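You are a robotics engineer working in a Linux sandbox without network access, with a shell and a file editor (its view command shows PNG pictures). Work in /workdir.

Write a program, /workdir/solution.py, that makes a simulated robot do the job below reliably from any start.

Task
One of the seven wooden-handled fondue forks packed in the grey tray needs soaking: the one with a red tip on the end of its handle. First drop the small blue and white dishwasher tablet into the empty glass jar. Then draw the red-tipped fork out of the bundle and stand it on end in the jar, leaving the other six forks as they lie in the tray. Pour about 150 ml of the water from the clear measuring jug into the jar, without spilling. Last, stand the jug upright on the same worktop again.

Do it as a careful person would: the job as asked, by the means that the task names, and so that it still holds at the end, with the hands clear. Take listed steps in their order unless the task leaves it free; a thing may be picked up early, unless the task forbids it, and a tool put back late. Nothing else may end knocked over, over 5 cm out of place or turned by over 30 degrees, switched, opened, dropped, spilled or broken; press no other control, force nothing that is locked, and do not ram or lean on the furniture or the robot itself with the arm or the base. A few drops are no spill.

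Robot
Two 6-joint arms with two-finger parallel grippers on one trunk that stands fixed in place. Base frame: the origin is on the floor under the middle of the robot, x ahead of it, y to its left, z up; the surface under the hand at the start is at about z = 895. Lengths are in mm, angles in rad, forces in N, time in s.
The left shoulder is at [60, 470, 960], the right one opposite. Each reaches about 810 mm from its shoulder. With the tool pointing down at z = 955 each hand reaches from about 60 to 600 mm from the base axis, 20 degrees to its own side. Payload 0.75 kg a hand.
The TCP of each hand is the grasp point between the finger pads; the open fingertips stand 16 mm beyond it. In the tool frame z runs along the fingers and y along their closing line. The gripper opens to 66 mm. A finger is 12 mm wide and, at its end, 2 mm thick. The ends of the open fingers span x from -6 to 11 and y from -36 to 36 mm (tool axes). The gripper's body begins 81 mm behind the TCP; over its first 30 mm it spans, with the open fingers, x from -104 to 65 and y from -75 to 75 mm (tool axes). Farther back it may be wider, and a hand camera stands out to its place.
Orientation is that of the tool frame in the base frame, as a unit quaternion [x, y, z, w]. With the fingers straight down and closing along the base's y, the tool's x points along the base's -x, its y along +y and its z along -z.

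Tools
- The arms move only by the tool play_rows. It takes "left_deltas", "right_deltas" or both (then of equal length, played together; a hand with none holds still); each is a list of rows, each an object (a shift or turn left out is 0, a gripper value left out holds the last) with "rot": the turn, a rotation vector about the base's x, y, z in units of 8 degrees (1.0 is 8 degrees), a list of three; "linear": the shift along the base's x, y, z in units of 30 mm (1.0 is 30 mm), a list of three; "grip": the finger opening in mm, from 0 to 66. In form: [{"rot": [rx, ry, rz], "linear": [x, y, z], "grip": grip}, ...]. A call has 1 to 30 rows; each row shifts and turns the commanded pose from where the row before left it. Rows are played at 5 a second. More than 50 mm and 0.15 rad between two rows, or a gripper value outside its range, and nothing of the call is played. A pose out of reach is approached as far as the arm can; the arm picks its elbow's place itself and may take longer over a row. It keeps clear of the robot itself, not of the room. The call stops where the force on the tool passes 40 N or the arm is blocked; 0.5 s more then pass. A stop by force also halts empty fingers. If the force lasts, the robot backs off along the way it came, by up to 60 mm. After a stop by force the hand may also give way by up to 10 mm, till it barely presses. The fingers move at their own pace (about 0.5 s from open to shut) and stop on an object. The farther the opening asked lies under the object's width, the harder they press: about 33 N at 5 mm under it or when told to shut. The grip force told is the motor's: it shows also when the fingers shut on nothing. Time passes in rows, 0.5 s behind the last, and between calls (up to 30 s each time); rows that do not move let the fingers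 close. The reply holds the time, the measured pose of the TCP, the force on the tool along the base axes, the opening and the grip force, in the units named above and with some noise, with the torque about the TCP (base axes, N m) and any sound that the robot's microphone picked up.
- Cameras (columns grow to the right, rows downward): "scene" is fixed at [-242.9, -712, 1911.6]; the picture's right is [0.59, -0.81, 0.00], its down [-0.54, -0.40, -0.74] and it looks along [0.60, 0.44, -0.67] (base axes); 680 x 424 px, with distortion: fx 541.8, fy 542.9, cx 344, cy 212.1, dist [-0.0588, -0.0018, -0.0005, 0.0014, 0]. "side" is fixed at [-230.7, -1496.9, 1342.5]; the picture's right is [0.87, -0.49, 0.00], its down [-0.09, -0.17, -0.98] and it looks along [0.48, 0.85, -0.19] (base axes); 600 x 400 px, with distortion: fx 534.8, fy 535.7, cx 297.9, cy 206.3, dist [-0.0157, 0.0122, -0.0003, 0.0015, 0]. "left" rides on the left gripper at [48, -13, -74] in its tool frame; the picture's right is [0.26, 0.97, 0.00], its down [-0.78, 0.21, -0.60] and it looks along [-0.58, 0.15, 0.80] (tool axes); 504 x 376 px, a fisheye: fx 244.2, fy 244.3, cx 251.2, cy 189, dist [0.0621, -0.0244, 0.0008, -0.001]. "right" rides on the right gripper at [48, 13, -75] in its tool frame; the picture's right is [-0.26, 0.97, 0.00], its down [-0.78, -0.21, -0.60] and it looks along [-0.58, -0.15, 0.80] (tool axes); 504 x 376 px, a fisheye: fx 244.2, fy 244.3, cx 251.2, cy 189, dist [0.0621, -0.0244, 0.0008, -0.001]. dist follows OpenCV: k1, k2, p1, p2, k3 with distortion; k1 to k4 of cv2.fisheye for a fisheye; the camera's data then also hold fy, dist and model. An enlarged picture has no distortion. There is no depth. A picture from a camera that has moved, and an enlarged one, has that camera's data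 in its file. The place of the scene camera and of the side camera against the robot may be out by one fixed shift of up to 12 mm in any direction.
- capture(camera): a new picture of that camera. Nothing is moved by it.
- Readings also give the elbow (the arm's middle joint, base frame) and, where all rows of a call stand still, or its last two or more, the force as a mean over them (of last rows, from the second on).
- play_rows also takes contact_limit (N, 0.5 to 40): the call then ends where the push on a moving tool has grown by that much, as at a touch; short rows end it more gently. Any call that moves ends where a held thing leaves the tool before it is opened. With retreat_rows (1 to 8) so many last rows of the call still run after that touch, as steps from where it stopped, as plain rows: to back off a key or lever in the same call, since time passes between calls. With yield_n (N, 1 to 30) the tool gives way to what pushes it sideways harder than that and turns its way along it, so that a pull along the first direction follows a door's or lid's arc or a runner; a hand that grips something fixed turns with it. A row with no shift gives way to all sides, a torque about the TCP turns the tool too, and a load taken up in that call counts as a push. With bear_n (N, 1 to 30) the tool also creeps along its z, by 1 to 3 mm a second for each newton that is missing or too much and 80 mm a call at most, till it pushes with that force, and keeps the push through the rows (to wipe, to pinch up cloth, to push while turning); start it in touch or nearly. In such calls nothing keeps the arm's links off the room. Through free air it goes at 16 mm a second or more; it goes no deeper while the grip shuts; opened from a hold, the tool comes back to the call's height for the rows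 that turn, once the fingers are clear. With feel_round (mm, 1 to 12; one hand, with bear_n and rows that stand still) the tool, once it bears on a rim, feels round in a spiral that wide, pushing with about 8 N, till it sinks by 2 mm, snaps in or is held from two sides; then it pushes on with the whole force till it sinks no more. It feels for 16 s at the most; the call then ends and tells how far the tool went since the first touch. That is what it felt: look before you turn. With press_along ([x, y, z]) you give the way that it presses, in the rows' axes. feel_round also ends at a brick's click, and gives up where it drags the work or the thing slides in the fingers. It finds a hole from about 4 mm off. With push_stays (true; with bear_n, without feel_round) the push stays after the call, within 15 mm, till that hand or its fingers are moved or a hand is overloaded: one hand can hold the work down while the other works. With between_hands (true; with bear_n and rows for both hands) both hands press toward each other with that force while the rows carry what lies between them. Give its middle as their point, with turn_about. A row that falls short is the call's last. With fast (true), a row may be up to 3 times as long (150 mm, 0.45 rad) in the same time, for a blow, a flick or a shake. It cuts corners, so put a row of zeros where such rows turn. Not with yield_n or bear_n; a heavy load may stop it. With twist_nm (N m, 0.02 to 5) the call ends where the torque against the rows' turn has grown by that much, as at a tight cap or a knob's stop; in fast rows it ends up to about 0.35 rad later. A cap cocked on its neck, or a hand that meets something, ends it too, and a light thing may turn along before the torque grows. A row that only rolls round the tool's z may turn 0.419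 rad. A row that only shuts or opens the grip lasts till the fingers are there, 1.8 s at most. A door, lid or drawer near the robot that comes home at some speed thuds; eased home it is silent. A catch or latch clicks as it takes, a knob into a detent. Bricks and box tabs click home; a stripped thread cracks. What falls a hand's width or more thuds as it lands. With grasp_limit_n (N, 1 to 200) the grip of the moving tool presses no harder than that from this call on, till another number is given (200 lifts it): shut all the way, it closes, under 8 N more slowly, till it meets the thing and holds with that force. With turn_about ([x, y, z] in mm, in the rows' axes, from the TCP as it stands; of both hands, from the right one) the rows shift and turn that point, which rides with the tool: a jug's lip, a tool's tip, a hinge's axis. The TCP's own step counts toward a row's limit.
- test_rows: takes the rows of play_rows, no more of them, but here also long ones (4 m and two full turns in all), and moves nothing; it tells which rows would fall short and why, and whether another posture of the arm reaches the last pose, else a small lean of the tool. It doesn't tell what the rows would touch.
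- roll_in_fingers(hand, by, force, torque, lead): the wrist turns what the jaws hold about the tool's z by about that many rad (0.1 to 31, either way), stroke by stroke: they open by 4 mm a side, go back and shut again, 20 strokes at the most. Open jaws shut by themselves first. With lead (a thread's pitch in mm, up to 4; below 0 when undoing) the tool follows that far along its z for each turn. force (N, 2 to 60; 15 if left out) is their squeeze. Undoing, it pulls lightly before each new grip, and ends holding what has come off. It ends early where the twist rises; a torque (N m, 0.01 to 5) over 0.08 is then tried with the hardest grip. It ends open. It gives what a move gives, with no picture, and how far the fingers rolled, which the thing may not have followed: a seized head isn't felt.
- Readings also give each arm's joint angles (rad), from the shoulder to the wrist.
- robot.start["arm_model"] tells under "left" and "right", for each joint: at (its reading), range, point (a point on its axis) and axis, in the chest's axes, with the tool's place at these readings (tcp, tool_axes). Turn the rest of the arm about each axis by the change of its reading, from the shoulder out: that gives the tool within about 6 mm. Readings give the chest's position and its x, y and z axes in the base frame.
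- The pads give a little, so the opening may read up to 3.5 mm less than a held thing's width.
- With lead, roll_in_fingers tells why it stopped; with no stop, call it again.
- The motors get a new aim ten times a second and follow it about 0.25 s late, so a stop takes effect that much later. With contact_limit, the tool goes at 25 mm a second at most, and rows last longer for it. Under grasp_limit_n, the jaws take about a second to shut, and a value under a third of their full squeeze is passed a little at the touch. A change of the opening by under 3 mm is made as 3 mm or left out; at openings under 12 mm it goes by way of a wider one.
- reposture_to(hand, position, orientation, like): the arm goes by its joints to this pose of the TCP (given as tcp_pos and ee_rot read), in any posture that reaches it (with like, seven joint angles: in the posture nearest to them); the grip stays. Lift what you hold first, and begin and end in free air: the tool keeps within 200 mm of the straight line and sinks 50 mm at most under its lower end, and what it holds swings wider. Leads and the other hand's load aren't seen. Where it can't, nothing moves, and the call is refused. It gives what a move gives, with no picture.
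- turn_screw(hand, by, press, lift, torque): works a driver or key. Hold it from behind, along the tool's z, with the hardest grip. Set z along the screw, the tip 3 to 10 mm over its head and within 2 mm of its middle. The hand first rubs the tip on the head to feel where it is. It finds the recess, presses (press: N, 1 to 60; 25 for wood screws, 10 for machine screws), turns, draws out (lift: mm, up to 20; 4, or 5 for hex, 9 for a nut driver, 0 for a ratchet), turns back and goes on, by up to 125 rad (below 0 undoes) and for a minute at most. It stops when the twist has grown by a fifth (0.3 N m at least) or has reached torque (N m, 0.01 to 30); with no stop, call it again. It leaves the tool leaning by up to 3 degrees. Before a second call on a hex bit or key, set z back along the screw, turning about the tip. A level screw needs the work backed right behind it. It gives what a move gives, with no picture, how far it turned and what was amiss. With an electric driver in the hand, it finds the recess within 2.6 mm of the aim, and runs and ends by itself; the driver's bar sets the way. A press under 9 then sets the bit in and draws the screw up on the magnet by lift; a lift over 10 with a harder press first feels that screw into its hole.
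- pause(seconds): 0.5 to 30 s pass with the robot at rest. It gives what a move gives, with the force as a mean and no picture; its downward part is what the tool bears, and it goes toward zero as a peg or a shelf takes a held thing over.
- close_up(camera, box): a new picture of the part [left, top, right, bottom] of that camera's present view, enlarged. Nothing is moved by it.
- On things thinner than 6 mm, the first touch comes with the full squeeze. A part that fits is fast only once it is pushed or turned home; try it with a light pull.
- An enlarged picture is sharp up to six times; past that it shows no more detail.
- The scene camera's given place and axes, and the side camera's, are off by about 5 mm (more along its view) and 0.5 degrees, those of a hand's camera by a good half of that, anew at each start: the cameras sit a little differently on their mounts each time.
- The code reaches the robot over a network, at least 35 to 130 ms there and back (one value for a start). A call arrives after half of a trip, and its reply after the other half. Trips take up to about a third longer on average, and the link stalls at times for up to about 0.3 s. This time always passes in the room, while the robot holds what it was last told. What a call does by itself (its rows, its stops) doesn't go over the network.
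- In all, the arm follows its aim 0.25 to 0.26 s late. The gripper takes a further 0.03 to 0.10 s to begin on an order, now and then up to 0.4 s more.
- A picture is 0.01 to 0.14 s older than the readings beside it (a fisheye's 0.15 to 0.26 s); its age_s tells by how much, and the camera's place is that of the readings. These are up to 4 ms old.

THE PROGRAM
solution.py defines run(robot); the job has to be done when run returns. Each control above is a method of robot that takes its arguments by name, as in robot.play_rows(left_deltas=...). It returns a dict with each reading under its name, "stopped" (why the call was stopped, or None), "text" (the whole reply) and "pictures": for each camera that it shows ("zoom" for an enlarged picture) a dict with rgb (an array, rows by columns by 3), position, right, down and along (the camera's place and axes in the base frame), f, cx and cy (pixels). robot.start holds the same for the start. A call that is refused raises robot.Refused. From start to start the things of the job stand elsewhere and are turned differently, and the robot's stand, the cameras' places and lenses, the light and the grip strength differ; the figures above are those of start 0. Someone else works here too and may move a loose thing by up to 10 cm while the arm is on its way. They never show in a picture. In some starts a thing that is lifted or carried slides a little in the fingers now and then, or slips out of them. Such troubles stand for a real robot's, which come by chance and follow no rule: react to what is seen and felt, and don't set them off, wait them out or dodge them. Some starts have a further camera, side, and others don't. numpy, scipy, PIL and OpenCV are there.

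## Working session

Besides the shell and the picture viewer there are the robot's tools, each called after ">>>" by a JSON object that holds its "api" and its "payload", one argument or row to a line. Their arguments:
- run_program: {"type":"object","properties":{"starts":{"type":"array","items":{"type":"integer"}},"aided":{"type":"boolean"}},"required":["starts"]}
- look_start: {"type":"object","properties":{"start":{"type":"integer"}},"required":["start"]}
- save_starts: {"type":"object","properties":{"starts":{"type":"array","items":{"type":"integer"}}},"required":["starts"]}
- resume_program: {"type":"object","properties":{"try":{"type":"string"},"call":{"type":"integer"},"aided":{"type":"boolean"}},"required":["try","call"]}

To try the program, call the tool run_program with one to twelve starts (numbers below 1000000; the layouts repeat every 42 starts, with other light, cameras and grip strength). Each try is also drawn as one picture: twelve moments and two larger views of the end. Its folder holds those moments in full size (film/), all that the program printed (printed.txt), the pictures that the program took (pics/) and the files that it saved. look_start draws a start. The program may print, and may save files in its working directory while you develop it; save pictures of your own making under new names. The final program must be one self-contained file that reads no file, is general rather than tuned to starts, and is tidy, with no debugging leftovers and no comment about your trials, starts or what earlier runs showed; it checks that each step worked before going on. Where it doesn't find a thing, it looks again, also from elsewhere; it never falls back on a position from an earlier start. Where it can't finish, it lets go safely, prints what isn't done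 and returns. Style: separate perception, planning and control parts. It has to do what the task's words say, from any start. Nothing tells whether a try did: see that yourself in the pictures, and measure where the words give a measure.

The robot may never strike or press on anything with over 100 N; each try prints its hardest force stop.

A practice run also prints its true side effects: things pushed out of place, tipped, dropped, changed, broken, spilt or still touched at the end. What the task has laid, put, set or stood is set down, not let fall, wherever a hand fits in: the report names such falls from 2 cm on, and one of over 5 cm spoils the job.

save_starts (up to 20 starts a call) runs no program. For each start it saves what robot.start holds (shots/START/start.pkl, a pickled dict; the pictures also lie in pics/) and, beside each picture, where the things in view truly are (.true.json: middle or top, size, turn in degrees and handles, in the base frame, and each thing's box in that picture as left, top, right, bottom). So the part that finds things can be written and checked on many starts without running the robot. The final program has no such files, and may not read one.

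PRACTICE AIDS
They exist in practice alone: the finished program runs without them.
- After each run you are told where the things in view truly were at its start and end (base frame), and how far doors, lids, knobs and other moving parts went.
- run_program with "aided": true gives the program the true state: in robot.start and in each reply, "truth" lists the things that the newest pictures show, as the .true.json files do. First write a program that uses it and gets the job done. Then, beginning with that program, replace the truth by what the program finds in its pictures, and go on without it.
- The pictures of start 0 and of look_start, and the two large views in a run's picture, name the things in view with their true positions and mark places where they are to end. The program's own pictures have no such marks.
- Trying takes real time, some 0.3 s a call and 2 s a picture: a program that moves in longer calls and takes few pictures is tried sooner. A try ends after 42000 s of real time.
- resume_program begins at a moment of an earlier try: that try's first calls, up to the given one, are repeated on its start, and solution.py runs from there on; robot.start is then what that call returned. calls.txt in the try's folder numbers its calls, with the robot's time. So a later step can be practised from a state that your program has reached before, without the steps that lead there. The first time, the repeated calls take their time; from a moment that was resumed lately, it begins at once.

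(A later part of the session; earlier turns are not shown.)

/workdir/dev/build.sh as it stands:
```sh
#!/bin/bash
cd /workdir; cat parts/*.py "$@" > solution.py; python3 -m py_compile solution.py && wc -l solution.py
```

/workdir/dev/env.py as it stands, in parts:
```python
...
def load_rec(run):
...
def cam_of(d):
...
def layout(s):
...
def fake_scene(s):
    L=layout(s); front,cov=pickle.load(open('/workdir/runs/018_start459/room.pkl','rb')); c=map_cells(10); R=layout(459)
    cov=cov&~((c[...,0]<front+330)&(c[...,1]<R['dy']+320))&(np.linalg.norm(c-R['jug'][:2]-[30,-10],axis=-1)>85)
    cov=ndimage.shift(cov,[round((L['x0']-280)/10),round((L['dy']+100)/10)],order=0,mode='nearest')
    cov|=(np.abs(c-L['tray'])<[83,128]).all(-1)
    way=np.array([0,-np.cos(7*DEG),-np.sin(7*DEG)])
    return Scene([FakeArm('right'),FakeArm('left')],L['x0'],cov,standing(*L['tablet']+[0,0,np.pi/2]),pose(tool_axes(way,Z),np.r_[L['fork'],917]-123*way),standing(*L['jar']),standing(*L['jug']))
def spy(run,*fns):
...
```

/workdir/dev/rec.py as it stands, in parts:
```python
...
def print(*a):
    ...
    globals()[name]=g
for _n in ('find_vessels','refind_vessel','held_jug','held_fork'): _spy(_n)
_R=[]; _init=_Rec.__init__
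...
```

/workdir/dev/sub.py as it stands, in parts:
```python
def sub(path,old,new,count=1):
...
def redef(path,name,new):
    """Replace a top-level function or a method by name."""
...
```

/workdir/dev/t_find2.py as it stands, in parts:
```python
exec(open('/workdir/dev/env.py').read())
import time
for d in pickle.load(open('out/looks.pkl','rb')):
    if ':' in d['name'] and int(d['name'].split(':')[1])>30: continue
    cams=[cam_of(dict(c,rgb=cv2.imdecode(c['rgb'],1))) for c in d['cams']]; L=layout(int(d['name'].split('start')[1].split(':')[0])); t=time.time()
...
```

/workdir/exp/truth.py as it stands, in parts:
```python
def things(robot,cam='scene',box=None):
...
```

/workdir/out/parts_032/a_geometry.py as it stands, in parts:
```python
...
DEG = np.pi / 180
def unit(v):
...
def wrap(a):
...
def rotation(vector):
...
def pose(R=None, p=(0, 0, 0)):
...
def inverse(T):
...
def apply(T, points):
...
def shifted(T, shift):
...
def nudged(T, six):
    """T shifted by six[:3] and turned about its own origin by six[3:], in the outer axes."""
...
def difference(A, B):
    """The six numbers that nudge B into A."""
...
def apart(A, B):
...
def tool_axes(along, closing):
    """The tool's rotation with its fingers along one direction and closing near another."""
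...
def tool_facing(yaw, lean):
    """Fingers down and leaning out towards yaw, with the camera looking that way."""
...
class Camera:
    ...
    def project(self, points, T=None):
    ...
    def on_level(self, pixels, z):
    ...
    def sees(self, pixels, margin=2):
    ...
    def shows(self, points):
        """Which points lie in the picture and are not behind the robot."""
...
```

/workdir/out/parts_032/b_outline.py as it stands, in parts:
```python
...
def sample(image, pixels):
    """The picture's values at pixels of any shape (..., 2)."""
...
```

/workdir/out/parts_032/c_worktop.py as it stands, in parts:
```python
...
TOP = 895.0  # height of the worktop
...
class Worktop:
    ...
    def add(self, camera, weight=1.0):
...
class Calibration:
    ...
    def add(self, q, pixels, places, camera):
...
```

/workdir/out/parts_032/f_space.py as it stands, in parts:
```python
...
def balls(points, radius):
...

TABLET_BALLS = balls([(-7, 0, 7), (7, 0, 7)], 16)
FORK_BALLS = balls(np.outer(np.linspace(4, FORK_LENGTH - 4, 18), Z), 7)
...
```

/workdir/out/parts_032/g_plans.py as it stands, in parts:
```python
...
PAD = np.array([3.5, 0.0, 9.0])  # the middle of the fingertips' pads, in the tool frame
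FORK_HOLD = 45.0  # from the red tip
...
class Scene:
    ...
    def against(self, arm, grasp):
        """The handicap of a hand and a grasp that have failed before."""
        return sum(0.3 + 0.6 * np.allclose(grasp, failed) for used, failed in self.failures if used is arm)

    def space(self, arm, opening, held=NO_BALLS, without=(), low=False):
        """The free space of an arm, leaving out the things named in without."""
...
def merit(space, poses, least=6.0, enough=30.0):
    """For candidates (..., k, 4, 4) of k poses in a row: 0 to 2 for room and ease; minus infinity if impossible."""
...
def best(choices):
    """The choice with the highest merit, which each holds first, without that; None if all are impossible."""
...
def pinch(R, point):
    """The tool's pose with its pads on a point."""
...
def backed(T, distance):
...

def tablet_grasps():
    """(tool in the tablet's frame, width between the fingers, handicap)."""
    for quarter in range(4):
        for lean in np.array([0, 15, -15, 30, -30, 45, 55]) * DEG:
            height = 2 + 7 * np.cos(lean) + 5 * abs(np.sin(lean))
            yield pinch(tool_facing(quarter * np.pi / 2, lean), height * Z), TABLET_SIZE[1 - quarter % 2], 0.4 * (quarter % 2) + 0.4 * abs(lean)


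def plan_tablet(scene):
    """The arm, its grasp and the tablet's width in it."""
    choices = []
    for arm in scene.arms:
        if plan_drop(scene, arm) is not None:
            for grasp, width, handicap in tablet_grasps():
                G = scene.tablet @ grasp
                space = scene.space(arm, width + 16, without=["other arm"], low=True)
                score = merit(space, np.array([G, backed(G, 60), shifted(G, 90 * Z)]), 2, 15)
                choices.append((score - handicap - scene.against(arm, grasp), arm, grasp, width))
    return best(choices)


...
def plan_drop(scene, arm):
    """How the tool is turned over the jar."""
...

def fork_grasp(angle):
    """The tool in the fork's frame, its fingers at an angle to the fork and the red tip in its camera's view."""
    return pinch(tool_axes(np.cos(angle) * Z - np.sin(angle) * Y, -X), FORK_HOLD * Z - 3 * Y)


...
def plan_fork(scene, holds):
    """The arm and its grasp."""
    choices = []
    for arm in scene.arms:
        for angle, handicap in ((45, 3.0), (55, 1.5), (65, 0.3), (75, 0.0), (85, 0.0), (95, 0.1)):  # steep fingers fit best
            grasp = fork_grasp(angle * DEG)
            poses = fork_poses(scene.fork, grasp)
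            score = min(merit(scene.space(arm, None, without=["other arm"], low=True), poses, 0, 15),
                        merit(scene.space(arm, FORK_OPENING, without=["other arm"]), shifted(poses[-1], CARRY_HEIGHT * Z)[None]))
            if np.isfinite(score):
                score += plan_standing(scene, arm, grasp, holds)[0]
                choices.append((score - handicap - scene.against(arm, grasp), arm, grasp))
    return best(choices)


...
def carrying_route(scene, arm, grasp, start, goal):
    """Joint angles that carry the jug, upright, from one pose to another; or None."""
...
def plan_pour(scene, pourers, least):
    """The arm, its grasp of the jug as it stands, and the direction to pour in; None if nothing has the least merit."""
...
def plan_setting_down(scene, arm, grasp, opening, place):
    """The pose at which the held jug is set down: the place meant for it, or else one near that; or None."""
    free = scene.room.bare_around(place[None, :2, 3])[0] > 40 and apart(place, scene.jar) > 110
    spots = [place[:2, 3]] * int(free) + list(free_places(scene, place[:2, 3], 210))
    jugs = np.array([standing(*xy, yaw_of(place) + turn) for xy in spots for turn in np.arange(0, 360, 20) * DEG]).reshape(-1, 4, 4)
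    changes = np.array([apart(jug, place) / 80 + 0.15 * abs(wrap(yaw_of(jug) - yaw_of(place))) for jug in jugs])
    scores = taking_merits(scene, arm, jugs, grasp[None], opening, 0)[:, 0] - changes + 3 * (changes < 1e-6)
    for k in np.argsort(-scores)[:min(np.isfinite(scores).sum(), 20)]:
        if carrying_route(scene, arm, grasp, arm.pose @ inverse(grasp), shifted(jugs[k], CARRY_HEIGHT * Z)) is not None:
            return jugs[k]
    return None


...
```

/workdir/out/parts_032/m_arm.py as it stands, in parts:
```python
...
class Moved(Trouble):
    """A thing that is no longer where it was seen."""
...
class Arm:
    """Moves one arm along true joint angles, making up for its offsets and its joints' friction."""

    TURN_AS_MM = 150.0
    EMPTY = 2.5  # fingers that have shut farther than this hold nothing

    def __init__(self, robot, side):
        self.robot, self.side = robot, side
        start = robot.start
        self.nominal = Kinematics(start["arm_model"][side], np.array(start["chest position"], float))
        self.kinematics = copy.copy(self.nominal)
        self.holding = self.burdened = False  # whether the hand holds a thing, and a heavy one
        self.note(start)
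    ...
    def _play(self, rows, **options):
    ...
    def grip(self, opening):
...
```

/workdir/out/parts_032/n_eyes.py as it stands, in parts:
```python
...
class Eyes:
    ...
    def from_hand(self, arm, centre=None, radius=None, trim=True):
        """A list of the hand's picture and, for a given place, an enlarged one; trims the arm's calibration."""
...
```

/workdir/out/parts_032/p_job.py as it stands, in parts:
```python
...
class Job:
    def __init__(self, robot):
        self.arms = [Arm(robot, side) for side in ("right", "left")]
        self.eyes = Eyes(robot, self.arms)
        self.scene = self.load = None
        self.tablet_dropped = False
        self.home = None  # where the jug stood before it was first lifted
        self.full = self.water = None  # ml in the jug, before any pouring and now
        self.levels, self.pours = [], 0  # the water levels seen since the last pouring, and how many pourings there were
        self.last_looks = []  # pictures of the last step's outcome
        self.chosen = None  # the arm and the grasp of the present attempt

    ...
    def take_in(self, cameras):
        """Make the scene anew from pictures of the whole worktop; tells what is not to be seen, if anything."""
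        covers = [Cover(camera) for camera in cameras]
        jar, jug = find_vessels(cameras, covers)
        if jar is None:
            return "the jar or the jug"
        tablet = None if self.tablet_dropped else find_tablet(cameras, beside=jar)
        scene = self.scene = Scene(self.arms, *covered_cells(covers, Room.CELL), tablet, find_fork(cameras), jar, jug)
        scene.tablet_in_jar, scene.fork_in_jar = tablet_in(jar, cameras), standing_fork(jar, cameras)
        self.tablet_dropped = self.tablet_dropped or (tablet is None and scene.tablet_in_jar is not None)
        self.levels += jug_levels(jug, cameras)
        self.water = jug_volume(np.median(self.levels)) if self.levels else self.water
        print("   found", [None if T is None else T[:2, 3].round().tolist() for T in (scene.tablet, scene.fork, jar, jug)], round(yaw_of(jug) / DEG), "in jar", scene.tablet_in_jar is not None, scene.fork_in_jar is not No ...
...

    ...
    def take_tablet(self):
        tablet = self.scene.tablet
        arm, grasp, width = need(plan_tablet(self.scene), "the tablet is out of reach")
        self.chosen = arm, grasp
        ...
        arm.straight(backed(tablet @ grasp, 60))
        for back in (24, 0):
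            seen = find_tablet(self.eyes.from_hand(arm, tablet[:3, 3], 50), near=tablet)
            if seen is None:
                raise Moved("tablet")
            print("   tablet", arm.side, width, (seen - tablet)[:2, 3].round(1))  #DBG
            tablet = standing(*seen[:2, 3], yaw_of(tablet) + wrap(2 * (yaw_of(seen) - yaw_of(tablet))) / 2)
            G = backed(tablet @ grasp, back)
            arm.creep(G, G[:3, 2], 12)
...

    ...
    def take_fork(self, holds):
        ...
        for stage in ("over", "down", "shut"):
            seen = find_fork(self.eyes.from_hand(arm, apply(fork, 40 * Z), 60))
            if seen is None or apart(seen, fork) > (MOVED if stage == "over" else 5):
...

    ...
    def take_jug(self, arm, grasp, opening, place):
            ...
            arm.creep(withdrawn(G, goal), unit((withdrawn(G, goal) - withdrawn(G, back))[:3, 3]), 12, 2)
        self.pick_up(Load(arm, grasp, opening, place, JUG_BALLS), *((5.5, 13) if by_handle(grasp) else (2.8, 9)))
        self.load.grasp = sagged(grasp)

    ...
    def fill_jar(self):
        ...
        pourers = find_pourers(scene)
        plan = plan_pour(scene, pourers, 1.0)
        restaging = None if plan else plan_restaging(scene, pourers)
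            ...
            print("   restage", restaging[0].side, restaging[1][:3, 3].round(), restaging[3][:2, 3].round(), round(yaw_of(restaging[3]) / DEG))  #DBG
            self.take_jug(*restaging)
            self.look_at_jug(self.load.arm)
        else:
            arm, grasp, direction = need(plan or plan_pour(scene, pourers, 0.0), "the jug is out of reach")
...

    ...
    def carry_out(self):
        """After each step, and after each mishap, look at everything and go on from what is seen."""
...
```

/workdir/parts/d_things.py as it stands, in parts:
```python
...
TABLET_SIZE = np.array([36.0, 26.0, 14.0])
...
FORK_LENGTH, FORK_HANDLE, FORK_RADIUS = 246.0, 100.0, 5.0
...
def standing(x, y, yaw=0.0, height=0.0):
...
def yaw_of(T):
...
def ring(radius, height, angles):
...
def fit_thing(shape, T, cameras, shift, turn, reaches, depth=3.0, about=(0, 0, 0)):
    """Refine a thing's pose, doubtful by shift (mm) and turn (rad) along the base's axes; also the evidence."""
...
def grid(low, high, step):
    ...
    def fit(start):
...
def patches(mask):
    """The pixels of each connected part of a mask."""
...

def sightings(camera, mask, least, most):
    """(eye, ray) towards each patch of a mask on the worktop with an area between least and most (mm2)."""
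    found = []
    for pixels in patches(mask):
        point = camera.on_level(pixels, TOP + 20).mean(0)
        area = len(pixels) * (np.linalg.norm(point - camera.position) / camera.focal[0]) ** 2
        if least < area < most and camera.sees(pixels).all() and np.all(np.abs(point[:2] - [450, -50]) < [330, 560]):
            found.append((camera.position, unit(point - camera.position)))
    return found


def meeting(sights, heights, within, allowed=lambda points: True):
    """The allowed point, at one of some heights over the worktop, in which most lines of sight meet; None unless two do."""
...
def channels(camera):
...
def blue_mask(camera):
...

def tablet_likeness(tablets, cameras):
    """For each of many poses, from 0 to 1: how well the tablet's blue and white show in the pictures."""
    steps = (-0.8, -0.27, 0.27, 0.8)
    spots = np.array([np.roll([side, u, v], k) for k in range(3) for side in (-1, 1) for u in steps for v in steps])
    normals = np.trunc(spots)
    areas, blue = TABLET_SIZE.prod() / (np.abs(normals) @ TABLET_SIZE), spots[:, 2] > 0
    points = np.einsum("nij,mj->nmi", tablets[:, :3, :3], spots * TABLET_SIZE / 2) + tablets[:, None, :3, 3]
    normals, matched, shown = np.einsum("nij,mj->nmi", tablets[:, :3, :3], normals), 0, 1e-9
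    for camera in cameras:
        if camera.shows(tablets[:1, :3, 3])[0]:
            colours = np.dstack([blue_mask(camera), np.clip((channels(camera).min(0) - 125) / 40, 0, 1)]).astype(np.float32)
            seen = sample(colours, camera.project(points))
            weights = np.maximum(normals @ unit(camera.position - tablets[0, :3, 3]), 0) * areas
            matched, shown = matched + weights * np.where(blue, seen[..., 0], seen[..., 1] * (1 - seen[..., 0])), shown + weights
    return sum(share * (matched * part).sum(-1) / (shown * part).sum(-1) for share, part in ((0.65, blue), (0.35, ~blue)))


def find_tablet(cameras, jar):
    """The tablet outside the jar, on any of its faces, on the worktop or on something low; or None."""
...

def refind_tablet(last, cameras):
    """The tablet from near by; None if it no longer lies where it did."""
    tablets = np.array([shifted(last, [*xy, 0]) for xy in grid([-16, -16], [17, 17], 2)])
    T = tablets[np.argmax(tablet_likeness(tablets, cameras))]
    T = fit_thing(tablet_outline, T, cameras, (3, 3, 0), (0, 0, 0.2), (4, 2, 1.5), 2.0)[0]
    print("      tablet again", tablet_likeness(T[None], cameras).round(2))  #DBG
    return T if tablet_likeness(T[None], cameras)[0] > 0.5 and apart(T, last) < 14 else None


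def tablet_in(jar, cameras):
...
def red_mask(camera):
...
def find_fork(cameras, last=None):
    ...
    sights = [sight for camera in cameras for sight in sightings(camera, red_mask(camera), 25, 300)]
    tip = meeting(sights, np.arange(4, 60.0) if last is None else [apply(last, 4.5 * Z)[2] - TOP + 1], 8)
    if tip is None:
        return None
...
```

View /workdir/out/m.png

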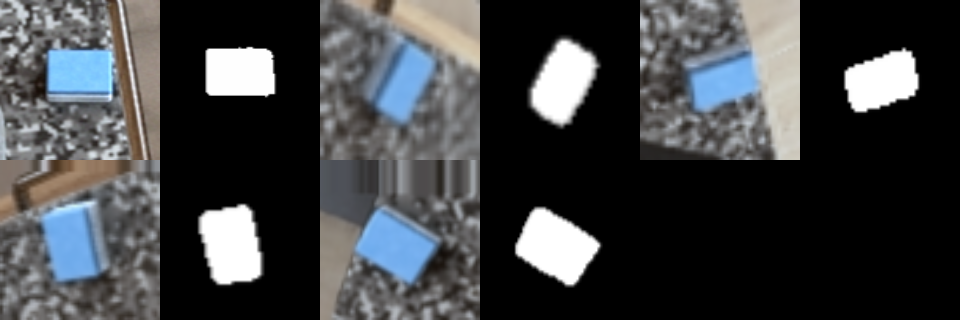

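```bash
cd /workdir; export OMP_NUM_THREADS=1; cat dev/sub.py; cat > /tmp/e.py <<'E'
import sys; sys.path.insert(0,'/workdir/dev')
from sub import *
f='parts/d_things.py'
redef(f,'sightings','''def sightings(camera, mask, least, most):
    """(eye, ray, area) of each patch of a mask on the worktop with an area between least and most (mm2)."""
    found = []
    for pixels in patches(mask):
        point = camera.on_level(pixels, TOP + 20).mean(0)
        area = len(pixels) * (np.linalg.norm(point - camera.position) / camera.focal[0]) ** 2
        if least < area < most and camera.sees(pixels).all() and np.all(np.abs(point[:2] - [450, -50]) < [330, 560]):
            found.append((camera.position, unit(point - camera.position), area))
    return found
''')
redef(f,'meeting','''def meetings(sights, heights, within):
    """The points, at some heights over the worktop, in which two or more lines of sight meet; the best seen first."""
    while len(sights) > 1:
        eyes, rays, areas = map(np.array, zip(*sights))
        points = eyes + rays * ((TOP + np.array(heights)[:, None] - eyes[:, 2]) / rays[:, 2])[..., None]
        votes = np.maximum(1 - (np.linalg.norm(np.cross(points[:, :, None] - eyes, rays), axis=-1) / within) ** 2, 0)
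        weights = (votes @ np.sqrt(areas)) * (votes.sum(-1) > 1.3)
        if not weights.any():
            return
        level, seed = np.unravel_index(np.argmax(weights), weights.shape)
        yield np.average(points[level], 0, votes[level, seed])
        sights = [sight for sight, vote in zip(sights, votes[level, seed]) if vote == 0]
''')
redef(f,'tablet_likeness','''def tablet_likeness(tablets, cameras):
    """For each of many poses, up to 1: how well the tablet's blue shows in the pictures, and ends where it should."""
    steps = (-0.8, -0.27, 0.27, 0.8)
    spots = np.array([np.roll([side, u, v], k) for k in range(3) for side in (-1, 1) for u in steps for v in steps])
    areas, blue = TABLET_SIZE.prod() / (np.abs(np.trunc(spots)) @ TABLET_SIZE) / 16, spots[:, 2] > 0
    points = np.einsum("nij,mj->nmi", tablets[:, :3, :3], spots * TABLET_SIZE / 2) + tablets[:, None, :3, 3]
    normals, middle, scores = np.einsum("nij,mj->nmi", tablets[:, :3, :3], np.trunc(spots)), tablets[:, :3, 3].mean(0), []
    for camera in cameras:
        if camera.shows(middle + 14 * np.vstack([np.eye(3), -np.eye(3)])).all():
            mask, distance = blue_mask(camera).astype(np.float32), np.linalg.norm(camera.position - middle)
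            disc = grid([-30, -30], [31, 31], 2)
            across = tool_axes(middle - camera.position, X)[:, :2]
            there = 4 * sample(mask, camera.project(middle + disc[np.linalg.norm(disc, axis=1) < 30] @ across.T)).sum()
            shown = np.maximum(normals @ (camera.position - middle) / distance, 0) * areas * blue
            both = np.minimum((shown * sample(mask, camera.project(points))).sum(-1), there)
            scores.append(2 * both / (shown.sum(-1) + there + 30))
    return np.mean(np.sort(scores, 0)[len(scores) // 3:], 0) if scores else np.zeros(len(tablets))
''')
redef(f,'find_tablet','''def tablet_about(middle, cameras):
    """The likeness and the pose of the tablet near a point: on any of its faces, on the worktop or on something low."""
    fits = []
    for turn, size in ((0 * X, 14), (np.pi * X, 14), (np.pi / 2 * X, 26), (np.pi / 2 * Y, 36)):
        for height in {size / 2, max(middle[2] - TOP - 2, size / 2)}:
            tablets = np.array([standing(*xy, yaw, height) @ pose(rotation(turn)) for xy in middle[:2] + grid([-12, -12], [13, 13], 4)
                                for yaw in np.arange(0, 360 if size > 14 else 180, 15) * DEG])
            T, raised = tablets[np.argmax(tablet_likeness(tablets, cameras))], height > size / 2
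            T = fit_thing(tablet_outline, T, cameras, (3, 3, 3 * raised), (0.15 * raised, 0.15 * raised, 0.2), (4, 2, 1.5), 2.0)[0]
            fits.append((tablet_likeness(T[None], cameras)[0] - 0.06 * raised, T))
    print("      tablet likeness", [round(float(fit[0]), 2) for fit in fits], (middle - TOP * Z).round())  #DBG
    return max(fits, key=lambda fit: fit[0])


def find_tablet(cameras, jar):
    """The tablet outside the jar, or None."""
    sights = [sight for camera in cameras for sight in sightings(camera, blue_mask(camera), 90, 1700)]
    for middle in meetings(sights, np.arange(4, 56, 3), 22):
        if np.linalg.norm(middle[:2] - jar[:2, 3]) > 48:
            likeness, T = tablet_about(middle, cameras)
            if likeness > 0.6:
                return T
    return None
''')
sub(f,'''    tip = meeting(sights, np.arange(4, 60.0) if last is None else [apply(last, 4.5 * Z)[2] - TOP + 1], 8)
''','''    tip = next(meetings(sights, np.arange(4, 60.0) if last is None else [apply(last, 4.5 * Z)[2] - TOP + 1], 8), None)
''')
E
python3 /tmp/e.py; timeout 500 python3 dev/t_find2.py
```

```text
def sub(path,old,new,count=1):
    path=path if '/' in path else '/workdir/parts/'+path
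    s=open(path).read(); assert old in s,(path,old[:60]); open(path,'w').write(s.replace(old,new,count))
def redef(path,name,new):
    """Replace a top-level function or a method by name."""
    import re
    path=path if '/' in path else '/workdir/parts/'+path
    L=open(path).read().split('\n'); i=next(k for k,l in enumerate(L) if re.match(r'\s*def %s\('%name,l)); ind=len(L[i])-len(L[i].lstrip())
    j=i+1
    while j<len(L) and (not L[j].strip() or len(L[j])-len(L[j].lstrip())>ind): j+=1
    while not L[j-1].strip(): j-=1
    if not new:
        while not L[i-1].strip(): i-=1
    open(path,'w').write('\n'.join(L[:i]+(new.strip('\n').split('\n') if new else [])+L[j:]))
      tablet likeness [0.86, 0.94, 0.15, 0.21, 0.81, 0.76] [302.  83.  10.]
018_start42 [-0.5 -1.7] -1 1s fork [  0.5 122.9  37.8] [ 0.3 -8.6]
      tablet likeness [0.89, 0.95, 0.13, 0.12, 0.75, 0.66] [396.  10.  10.]
018_start85 [0.5 1.8] -1 2s fork [ -0.4 127.   37.8] [ 0.6 -8.9]
      tablet likeness [0.87, 0.94, 0.06, 0.07, 0.75, 0.76] [295. 117.  10.]
018_start129 [-1.9  0.1] -6 1s fork [ -0.8 125.1  38.6] [ 0.2 -8.4]
      tablet likeness [0.85, 0.91, 0.09, 0.14, 0.6, 0.57] [365. 252.  13.]
018_start176 [1.9 4.4] 0 1s fork [  2.2 127.4  37.9] [ 0.3 -7.7]
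      tablet likeness [0.88, 0.95, 0.22, 0.05, 0.82, 0.78, 0.69] [ 272. -145.   16.]
018_start227 [-1. -3.] 2 1s fork [ -0.9 122.9  38.3] [-0.  -8.1]
      tablet likeness [0.89, 0.96, 0.24, 0.22, 0.83, 0.67] [ 251. -180.   13.]
018_start273 [-1.3 -1.3] -1 1s fork [ -1.3 124.9  35.6] [  1.1 -11. ]
      tablet likeness [0.91, 0.94, 0.18, 0.23, 0.67, 0.78] [244. -69.  13.]
018_start317 [-0.5 -1.4] -1 1s fork [ -0.1 125.   38.5] [  1.4 -10.6]
      tablet likeness [0.88, 0.95, 0.17, 0.11, 0.47, 0.44] [ 285. -134.   10.]
018_start361 [-1.2 -2.6] 1 1s fork [ -1.8 122.9  37.2] [-1.1 -2.7]
      tablet likeness [0.96, 0.23, 0.84, 0.74] [272.  87.   7.]
018_start409 [ 0.5 -4. ] 1 1s fork [ -0.6 121.2  37.2] [ 1.1 -8.2]
      tablet likeness [0.89, 0.94, 0.17, 0.24, 0.73, 0.66] [ 457. -118.   10.]
018_start459 [ 0.5 -1.4] -1 1s fork [ -0.1 123.1  37.8] [ 1.1 -8.9]
      tablet likeness [0.88, 0.94, 0.2, 0.09, 0.77, 0.7] [302.  83.  10.]
029_start1050:26 [-0.  -2.6] 0 1s fork [ -0.3 122.7  37.5] [ 1.1 -8.6]
      tablet likeness [0.91, 0.96, 0.17, 0.16, 0.75, 0.71] [296. 116.  13.]
029_start1053:26 [-0.6 -1.3] -1 1s fork [ -0.8 124.2  38.7] [ 1.  -9.6]
```

```bash
cd /workdir; export OMP_NUM_THREADS=1; python3 - <<'E'
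import json,glob
for f in glob.glob('shots/0/pics/*scene.true.json'):
    for t in json.load(open(f))['things']:
        if 'tablet' in t['name'] or 'fork' in t['name'] or 'tray' in t['name']: print(t)
E
cat > /tmp/t1.py <<'E'
exec(open('/workdir/dev/env.py').read())
import PIL.Image
log=load_rec('032_start1055')
ims=[]
for i,(n,k,r) in enumerate(log[:110]):
    if n=='close_up' and k['camera']!='scene': print(i,k); ims.append(cv2.resize(r['pictures']['zoom']['rgb'],(400,400)))
PIL.Image.fromarray(np.hstack(ims[:3])).save('out/m.png')
E
python3 /tmp/t1.py
```

```text
{'name': 'dishwasher tablet', 'centre': [302.0, 86.0, 902.0], 'size': [26.0, 36.0, 14.0], 'yaw': 83.0, 'tilt': 0, 'foot_top_z': [895.0, 909.0], 'box': [202, 258, 220, 274]}
{'name': 'fondue fork', 'centre': [370.0, -170.0, 916.0], 'size': [246.0, 10.0, 10.0], 'yaw': -90.0, 'tilt': 7, 'foot_top_z': [896.0, 935.0], 'box': [267, 264, 342, 318]}
{'name': 'fondue fork', 'centre': [349.0, -170.0, 916.0], 'size': [246.0, 10.0, 10.0], 'yaw': -90.0, 'tilt': 7, 'foot_top_z': [896.0, 935.0], 'box': [261, 269, 338, 326]}
{'name': 'fondue fork', 'centre': [391.0, -170.0, 916.0], 'size': [246.0, 10.0, 10.0], 'yaw': -90.0, 'tilt': 7, 'foot_top_z': [896.0, 935.0], 'box': [272, 259, 347, 312]}
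{'name': 'fork tray', 'centre': [370.0, -173.0, 910.0], 'size': [160.0, 250.0, 30.0], 'yaw': 0.0, 'tilt': 0, 'foot_top_z': [895.0, 925.0], 'box': [247, 250, 361, 344]}
{'name': 'fondue fork', 'centre': [307.0, -170.0, 916.0], 'size': [246.0, 10.0, 10.0], 'yaw': -90.0, 'tilt': 7, 'foot_top_z': [896.0, 935.0], 'box': [249, 280, 328, 338]}
{'name': 'fondue fork', 'centre': [328.0, -170.0, 916.0], 'size': [246.0, 10.0, 10.0], 'yaw': -90.0, 'tilt': 7, 'foot_top_z': [896.0, 935.0], 'box': [255, 274, 333, 333]}
30 {'camera': 'left', 'box': [178, 38, 329, 188]}
37 {'camera': 'left', 'box': [157, 38, 347, 228]}
50 {'camera': 'right', 'box': [175, 102, 331, 258]}
58 {'camera': 'right', 'box': [178, 103, 333, 258]}
64 {'camera': 'right', 'box': [218, 112, 321, 215]}
103 {'camera': 'right', 'box': [143, 0, 327, 183]}
```

View /workdir/out/m.png

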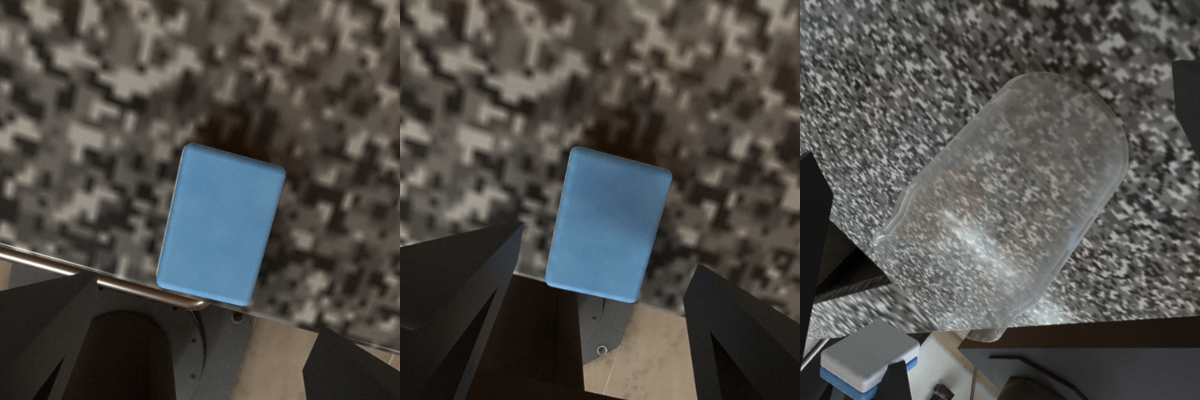

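```bash
cd /workdir; export OMP_NUM_THREADS=1; cat > /tmp/e.py <<'E'
import sys; sys.path.insert(0,'/workdir/dev')
from sub import *
f='parts/d_things.py'
redef(f,'tablet_about','''def tablet_about(middle, cameras):
    """The likeness and the pose of the tablet near a point: on any of its faces, on the worktop or on something low."""
    fits = []
    for turn, size in ((0 * X, 14), (np.pi * X, 14), (np.pi / 2 * X, 26), (np.pi / 2 * Y, 36)):
        raised = middle[2] - TOP > size / 2 + 12
        tablets = np.array([standing(*xy, yaw, middle[2] - TOP - 2 if raised else size / 2) @ pose(rotation(turn))
                            for xy in middle[:2] + grid([-12, -12], [13, 13], 4) for yaw in np.arange(0, 360, 15) * DEG])
        T = tablets[np.argmax(tablet_likeness(tablets, cameras))]
        T = fit_thing(tablet_outline, T, cameras, (3, 3, 3 * raised), (0.1 * raised, 0.1 * raised, 0.2), (4, 2, 1.5), 2.0)[0]
        fits.append((tablet_likeness(T[None], cameras)[0] - size / 500, T))
    print("      tablet likeness", [round(float(fit[0]), 2) for fit in fits], (middle - TOP * Z).round())  #DBG
    return max(fits, key=lambda fit: fit[0])
''')
redef(f,'find_fork','''def fork_from(tip, slope, cameras):
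    """The fork that has its red tip at a point and about some slope: it lies the way in which the wood shows."""
    ways = ring(np.cos(slope), np.sin(slope), np.arange(0, 360, 1.5) * DEG)
    lines, wood = tip + ways[:, None] * np.arange(10, FORK_HANDLE - 10, 2)[:, None], 0
    for camera in cameras:
        r, _, b = channels(camera)
        pixels = camera.project(lines)
        wood = wood + ((sample(r / b, pixels) > 1.3) & camera.sees(pixels)).mean(1)
    way = ways[np.argmax(ndimage.gaussian_filter1d(wood, 1.5, mode="wrap"))]
    T = pose(tool_axes(way, Z), tip - 4.5 * way - Z)
    return fit_thing(fork_outline, T, cameras, (2, 2, 1), (0.01, 0.01, 0.03), (3, 1.5), 2.0)[0]


def find_fork(cameras):
    """The red-tipped fork, lying with its prongs down at the worktop's level; or None."""
    sights = [sight for camera in cameras for sight in sightings(camera, red_mask(camera), 25, 300)]
    tip = next(meetings(sights, np.arange(4, 60.0), 8), None)
    return None if tip is None else fork_from(tip, np.arcsin((TOP + 6 - tip[2]) / FORK_LENGTH), cameras)


def refind_fork(last, cameras):
    """The fork from near by, at the height at which it lay; or None."""
    sights = [sight for camera in cameras for sight in sightings(camera, red_mask(camera), 25, 300)]
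    tip = next(meetings(sights, [apply(last, 4.5 * Z)[2] - TOP + 1], 8), None)
    return None if tip is None else fork_from(tip, np.arcsin(last[2, 2]), cameras)
''')
E
python3 /tmp/e.py; sed -i "s/if ':' in d\['name'\] and int(d\['name'\].split(':')\[1\])>30: continue/if ':' in d['name'] and int(d['name'].split(':')[1])>30 and 'all' not in sys.argv: continue/" dev/t_find2.py; timeout 500 python3 dev/t_find2.py; python3 - <<'E'
exec(open('/workdir/dev/env.py').read())
exec(open('/workdir/out/parts_032/d_things.py').read())
for d in pickle.load(open('out/looks.pkl','rb'))[:10]:
    cams=[cam_of(dict(c,rgb=cv2.imdecode(c['rgb'],1))) for c in d['cams']]; L=layout(int(d['name'].split('start')[1].split(':')[0]))
    T=find_tablet(cams); F=find_fork(cams)
    print(d['name'],(T[:2,3]-L['tablet'][:2]).round(1),round(wrap(2*(yaw_of(T)-L['tablet'][2]-np.pi/2))/2/DEG),'fork',(F[:3,3]-[*L['fork'],895]).round(1),(np.arcsin(F[[0,2],2])/DEG).round(1),flush=True)
E
```

```text
      tablet likeness [0.91, 0.18, 0.75, 0.68] [302.  83.  10.]
018_start42 [-0.5 -1.7] -1 1s fork [  0.6 122.9  37.3] [ 0.2 -7. ]
      tablet likeness [0.92, 0.1, 0.7, 0.59] [396.  10.  10.]
018_start85 [0.5 1.8] -1 2s fork [ -0.2 127.   37.6] [-0.1 -7.2]
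      tablet likeness [0.91, 0.04, 0.7, 0.69] [295. 117.  10.]
018_start129 [-1.9  0.1] -6 1s fork [ -0.8 124.9  38.2] [ 0.2 -7. ]
      tablet likeness [0.89, 0.12, 0.55, 0.5] [365. 252.  13.]
018_start176 [1.9 4.4] 0 1s fork [  2.2 127.4  37.7] [ 0.3 -7.2]
      tablet likeness [0.92, 0.02, 0.77, 0.62] [ 272. -145.   16.]
018_start227 [-1. -3.] 2 1s fork [ -0.8 122.8  38.2] [-0.2 -7. ]
      tablet likeness [0.93, 0.19, 0.77, 0.6] [ 251. -180.   13.]
018_start273 [-1.3 -1.3] -1 1s fork [ -1.  125.1  34.9] [ 0.2 -7. ]
      tablet likeness [0.91, 0.2, 0.62, 0.71] [244. -69.  13.]
018_start317 [-0.5 -1.4] -1 1s fork [ -0.1 125.   38.1] [ 0.5 -7.1]
      tablet likeness [0.92, 0.08, 0.42, 0.37] [ 285. -134.   10.]
018_start361 [-1.2 -2.6] 1 1s fork [ -1.8 123.2  37.2] [ 0.4 -7.2]
      tablet likeness [0.93, 0.21, 0.79, 0.66] [272.  87.   7.]
018_start409 [ 0.5 -4. ] 1 1s fork [ -0.4 121.1  36.9] [ 0.6 -7.4]
      tablet likeness [0.91, 0.21, 0.68, 0.59] [ 457. -118.   10.]
018_start459 [ 0.5 -1.4] -1 1s fork [  0.1 123.1  37.6] [ 0.3 -7.1]
      tablet likeness [0.92, 0.06, 0.72, 0.63] [302.  83.  10.]
029_start1050:26 [-0.  -2.6] 0 1s fork [ -0.1 122.6  37. ] [ 0.4 -6.9]
      tablet likeness [0.93, 0.14, 0.69, 0.64] [296. 116.  13.]
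029_start1053:26 [-0.6 -1.3] -1 1s fork [ -0.6 124.1  37.8] [ 0.5 -7.3]
018_start42 [-0.3 -0.2] 0 fork [  0.6 122.9  37.3] [ 0.2 -7. ]
018_start85 [-1.6  3.4] -2 fork [ -0.1 126.9  37.2] [-0.2 -6.9]
018_start129 [-1.8  1.9] -1 fork [ -0.8 124.6  37.8] [ 0.2 -6.7]
018_start176 [2. 5.] -1 fork [  2.2 127.3  37.4] [ 0.3 -6.9]
018_start227 [-1.6  0.8] 1 fork [ -0.6 121.7  36.8] [-0.2 -6.8]
018_start273 [-1.   3.6] 1 fork [ -1.  125.1  34.9] [ 0.2 -6.9]
018_start317 [-1.   2.6] 0 fork [  0.2 124.3  37.1] [ 0.4 -6.8]
018_start361 [-1.2 -5. ] 2 fork [ -1.6 123.8  36.2] [ 0.4 -7. ]
018_start409 [-0.6 -5. ] -2 fork [ -0.5 121.1  36.8] [ 0.7 -7.4]
018_start459 [ 0.2 -1.9] 1 fork [  0.2 122.8  37. ] [ 0.2 -6.9]
```

```bash
cd /workdir; export OMP_NUM_THREADS=1; cat > /tmp/e.py <<'E'
import sys; sys.path.insert(0,'/workdir/dev')
from sub import *
f='parts/d_things.py'
sub(f,'''        if camera.shows(middle + 14 * np.vstack([np.eye(3), -np.eye(3)])).all():
''','''        if camera.shows(middle[None])[0]:
''')
redef(f,'refind_tablet','''def refind_tablet(last, cameras):
    """The tablet from near by; None if it no longer lies as it did."""
    tablets = np.array([nudged(last, np.r_[xy, 0, 0, 0, yaw]) for xy in grid([-18, -18], [19, 19], 3) for yaw in np.arange(-90, 90, 15) * DEG])
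    T = tablets[np.argmax(tablet_likeness(tablets, cameras))]
    T = fit_thing(tablet_outline, T, cameras, (3, 3, 0), (0, 0, 0.2), (4, 2, 1.5), 2.0)[0]
    print("      tablet again", tablet_likeness(T[None], cameras).round(2), (difference(T, last) * [1, 1, 1, 57, 57, 57]).round(1))  #DBG
    unmoved = apart(T, last) < 14 and abs(difference(T, last)[5]) < 25 * DEG
    return T if unmoved and tablet_likeness(T[None], cameras)[0] > 0.5 else None
''')
f='parts/f_space.py'
sub(f,'TABLET_BALLS = balls([(-7, 0, 7), (7, 0, 7)], 16)','TABLET_BALLS = balls([(-7, 0, 0), (7, 0, 0)], 16)')
f='parts/g_plans.py'
redef(f,'tablet_grasps','''def tablet_grasps(tablet):
    """(tool in the tablet's frame, width between the fingers, handicap), for the face that it lies on."""
    up = np.argmax(np.abs(tablet[2, :3]))
    for across in {0, 1, 2} - {up}:
        for yaw in np.arctan2(tablet[1, across], tablet[0, across]) + np.array([-90, 90]) * DEG:
            for lean in np.array([0, 15, -15, 30, -30, 45, 55]) * DEG:
                height = max(7 * np.cos(lean) + 5 * abs(np.sin(lean)) + 2 - TABLET_SIZE[up] / 2, 0)
                G = pinch(tool_facing(yaw, lean), tablet[:3, 3] + height * Z)
                yield inverse(tablet) @ G, TABLET_SIZE[across], 0.4 * (across == 0) + 0.4 * abs(lean)
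''')
redef(f,'plan_tablet','''def plan_tablet(scene):
    """The arm, its grasp and the tablet's width in it. Only as a last resort do the fingers go in among other things."""
    choices = []
    for arm in scene.arms:
        if plan_drop(scene, arm) is not None:
            for grasp, width, handicap in tablet_grasps(scene.tablet):
                G = scene.tablet @ grasp
                poses = np.array([G, backed(G, 60), shifted(G, 90 * Z)])
                free, among = [merit(scene.space(arm, opening, without=["other arm"], low=True), poses, 2, 15) for opening in (width + 16, None)]
                choices.append((max(free, among - 3) - handicap - scene.against(arm, grasp), arm, grasp, width))
    return best(choices)
''')
redef(f,'fork_grasp','''def fork_grasp(fork, angle):
    """The tool in the fork's frame, its fingers at an angle to the fork and the red tip in its camera's view."""
    room = apply(fork, FORK_HOLD * Z)[2] - TOP - 7 * np.sin(angle) - 5 * abs(np.cos(angle)) - 1
    return pinch(tool_axes(np.cos(angle) * Z - np.sin(angle) * Y, -X), FORK_HOLD * Z - min(room, 3) * Y)
''')
sub(f,'grasp = fork_grasp(angle * DEG)','grasp = fork_grasp(scene.fork, angle * DEG)')
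sub(f,'for k in np.argsort(-scores)[:min(np.isfinite(scores).sum(), 20)]:\n        if carrying_route(scene, arm, grasp, arm.pose','for k in np.argsort(-scores)[:min(np.isfinite(scores).sum(), 10)]:\n        if carrying_route(scene, arm, grasp, arm.pose')
sub(f,'np.allclose(grasp, failed)','np.allclose(grasp, failed, atol=0.05)')
f='parts/p_job.py'
sub(f,'find_tablet(cameras, beside=jar)','find_tablet(cameras, jar)')
sub(f,'''            seen = find_tablet(self.eyes.from_hand(arm, tablet[:3, 3], 50), near=tablet)
            if seen is None:
                raise Moved("tablet")
            print("   tablet", arm.side, width, (seen - tablet)[:2, 3].round(1))  #DBG
            tablet = standing(*seen[:2, 3], yaw_of(tablet) + wrap(2 * (yaw_of(seen) - yaw_of(tablet))) / 2)
''','''            tablet = refind_tablet(tablet, self.eyes.from_hand(arm, tablet[:3, 3], 50))
            if tablet is None:
                raise Moved("tablet")
''')
sub(f,'seen = find_fork(self.eyes.from_hand(arm, apply(fork, 40 * Z), 60))','seen = refind_fork(fork, self.eyes.from_hand(arm, apply(fork, 40 * Z), 60))')
sub(f,'(2.8, 9)','(1.6, 9)')
sub(f,'''        self.home = None  # where the jug stood before it was first lifted
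''','''        self.home, self.restagings = None, 0  # where the jug stood before it was first lifted, and how often it was set elsewhere
''')
sub(f,'plan = plan_pour(scene, pourers, 1.0)','plan = plan_pour(scene, pourers, 1 / (1 + self.restagings))')
sub(f,'''            self.take_jug(*restaging)
''','''            self.take_jug(*restaging)
            self.restagings += 1
''')
sub('parts/m_arm.py','EMPTY = 2.5','EMPTY = 1.3')
sub('dev/env.py',"standing(*L['tablet']+[0,0,np.pi/2])","standing(*L['tablet']+[0,0,np.pi/2],7)")
sub('dev/rec.py',"('find_vessels','refind_vessel','held_jug','held_fork')","('find_vessels','refind_vessel','held_jug','held_fork','refind_tablet','refind_fork')")
E
python3 /tmp/e.py; cat dev/t_plan.py; python3 - <<'E'
exec(open('/workdir/dev/env.py').read())
import collections
for run in ['029_start1053','032_start1051']:
    import pickle
    log=pickle.load(open(f'runs/{run}/rec.pkl','rb'))
    print(run,sorted(set(round(r[h+'_grip_width'],1) for n,k,r in log for h in('left','right') if h+'_grip_width' in r and r[h+'_grip_width']<5)))
E
```

```text
exec(open('/workdir/dev/env.py').read())
import time
def gn(g): return ('H' if g[2,3]<110 else 'R%d/'%round(np.arctan2(g[1,3],g[0,3])/DEG))+'az%d p%d'%(round(np.arctan2(g[1,2],g[0,2])/DEG),round(np.arcsin(-g[2,2])/DEG))
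for s in (map(int,sys.argv[1:]) if sys.argv[1:] else range(42)):
    sc=fake_scene(s); t=time.time(); out='%2d jar %s jug %s %4.0f|'%(s,sc.jar[:2,3],sc.jug[:2,3].round(),yaw_of(sc.jug)/DEG)
    pourers=find_pourers(sc)
    for k in range(3):
        p=plan_pour(sc,pourers,1.0)
        if p: break
        r=plan_restaging(sc,pourers)
        if r is None: out+=' NORESTAGE'; break
        out+=' %s %s %.1f-> %s %d |'%(r[0].side[0],gn(r[1]),taking_merits(sc,r[0],np.array([sc.jug,r[3]]),r[1][None],30).min(),r[3][:2,3].round(),round(yaw_of(r[3])/DEG)); sc.jug=r[3]
    d=0 if p is None else p[2]
    out+=' pour '+('NONE' if p is None else '%s %s dir%d %.1f %.1f'%(p[0].side[0],gn(p[1]),round(d/DEG),taking_merits(sc,p[0],sc.jug[None],p[1][None],30)[0,0],pouring_merits(sc,*p[:2]).max()))
    holds=footholds(d); sc=fake_scene(s)
    p=plan_fork(sc,holds); out+=' | fork '+('NONE' if p is None else '%s b%d %.1f'%(p[0].side[0],round(np.arccos(p[1][2,2])/DEG),plan_standing(sc,*p,holds)[0]))
    print(out,'%.0fs'%(time.time()-t))
029_start1053 [0.0]
032_start1051 [2.6, 3.4, 4.3]
```

```bash
cd /workdir; export OMP_NUM_THREADS=1; mkdir -p exp; cat > exp/e14.py <<'E'


# test hook: let go of the tablet and of the fork once, part of the way to the jar
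_follow=Arm.follow; _dropped=set(); _J=[]
_jinit=Job.__init__
def _ji(s,robot): _J.append(s); _jinit(s,robot)
Job.__init__=_ji
def _f(arm,path,*a,**k):
    load=_J[0].load
    kind=None if not load or load.arm is not arm else 'tablet' if load.body is TABLET_BALLS else 'fork' if load.body is FORK_BALLS else None
    if kind and kind not in _dropped and len(path)>12 and arm.holding:
        _dropped.add(kind); share=np.random.default_rng(int(abs(arm.pose[0,3])*100)).uniform(0.1,0.5)
        _follow(arm,path[:int(len(path)*share)+1],*a,**k)
        print('TEST: lets go of the',kind,'at',load.pose[:3,3].round())
        arm._play([{"grip":40.0},{},{},{}]); arm.grip(0)
    return _follow(arm,path,*a,**k)
Arm.follow=_f
_std=Job.still_to_do
Job.still_to_do=lambda s:[x for x in _std(s) if 'pour' not in x[1]]
def run(robot):
    job=Job(robot)
    try: job.carry_out(); print('test done')
    except Trouble as t: print('given up',t)
E
dev/build.sh exp/e14.py dev/rec.py; cat > /tmp/t1.py <<'E'
exec(open('/workdir/dev/env.py').read())
for s in range(0,42,3):
    sc=fake_scene(s); p=plan_tablet(sc); G=sc.tablet@p[1]
    print(s,p[0].side,p[2],round(np.arccos(-G[2,2])/DEG),(apply(G,PAD)-sc.tablet[:3,3]).round(1),fork_grasp(sc.fork,85*DEG)[:3,3].round(1))
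E
python3 /tmp/t1.py
```

```text
2395 solution.py
0 left 26.0 0 [0. 0. 2.] [ 0.   5.7 40.7]
3 left 26.0 0 [0. 0. 2.] [ 0.   5.7 40.7]
6 left 26.0 15 [ 0.  -0.   3.1] [ 0.   5.7 40.7]
9 left 26.0 0 [0. 0. 2.] [ 0.   5.7 40.7]
12 left 26.0 30 [0.  0.  3.6] [ 0.   5.7 40.7]
15 left 26.0 0 [0. 0. 2.] [ 0.   5.7 40.7]
18 left 26.0 0 [0. 0. 2.] [ 0.   5.7 40.7]
21 right 26.0 15 [-0.   0.   3.1] [ 0.   5.7 40.7]
24 left 26.0 15 [0.  0.  3.1] [ 0.   5.7 40.7]
27 left 26.0 0 [0. 0. 2.] [ 0.   5.7 40.7]
30 left 26.0 0 [ 0. -0.  2.] [ 0.   5.7 40.7]
33 left 26.0 0 [0. 0. 2.] [ 0.   5.7 40.7]
36 left 26.0 15 [0.  0.  3.1] [ 0.   5.7 40.7]
39 right 36.0 15 [0.  0.  3.1] [ 0.   5.7 40.7]
```

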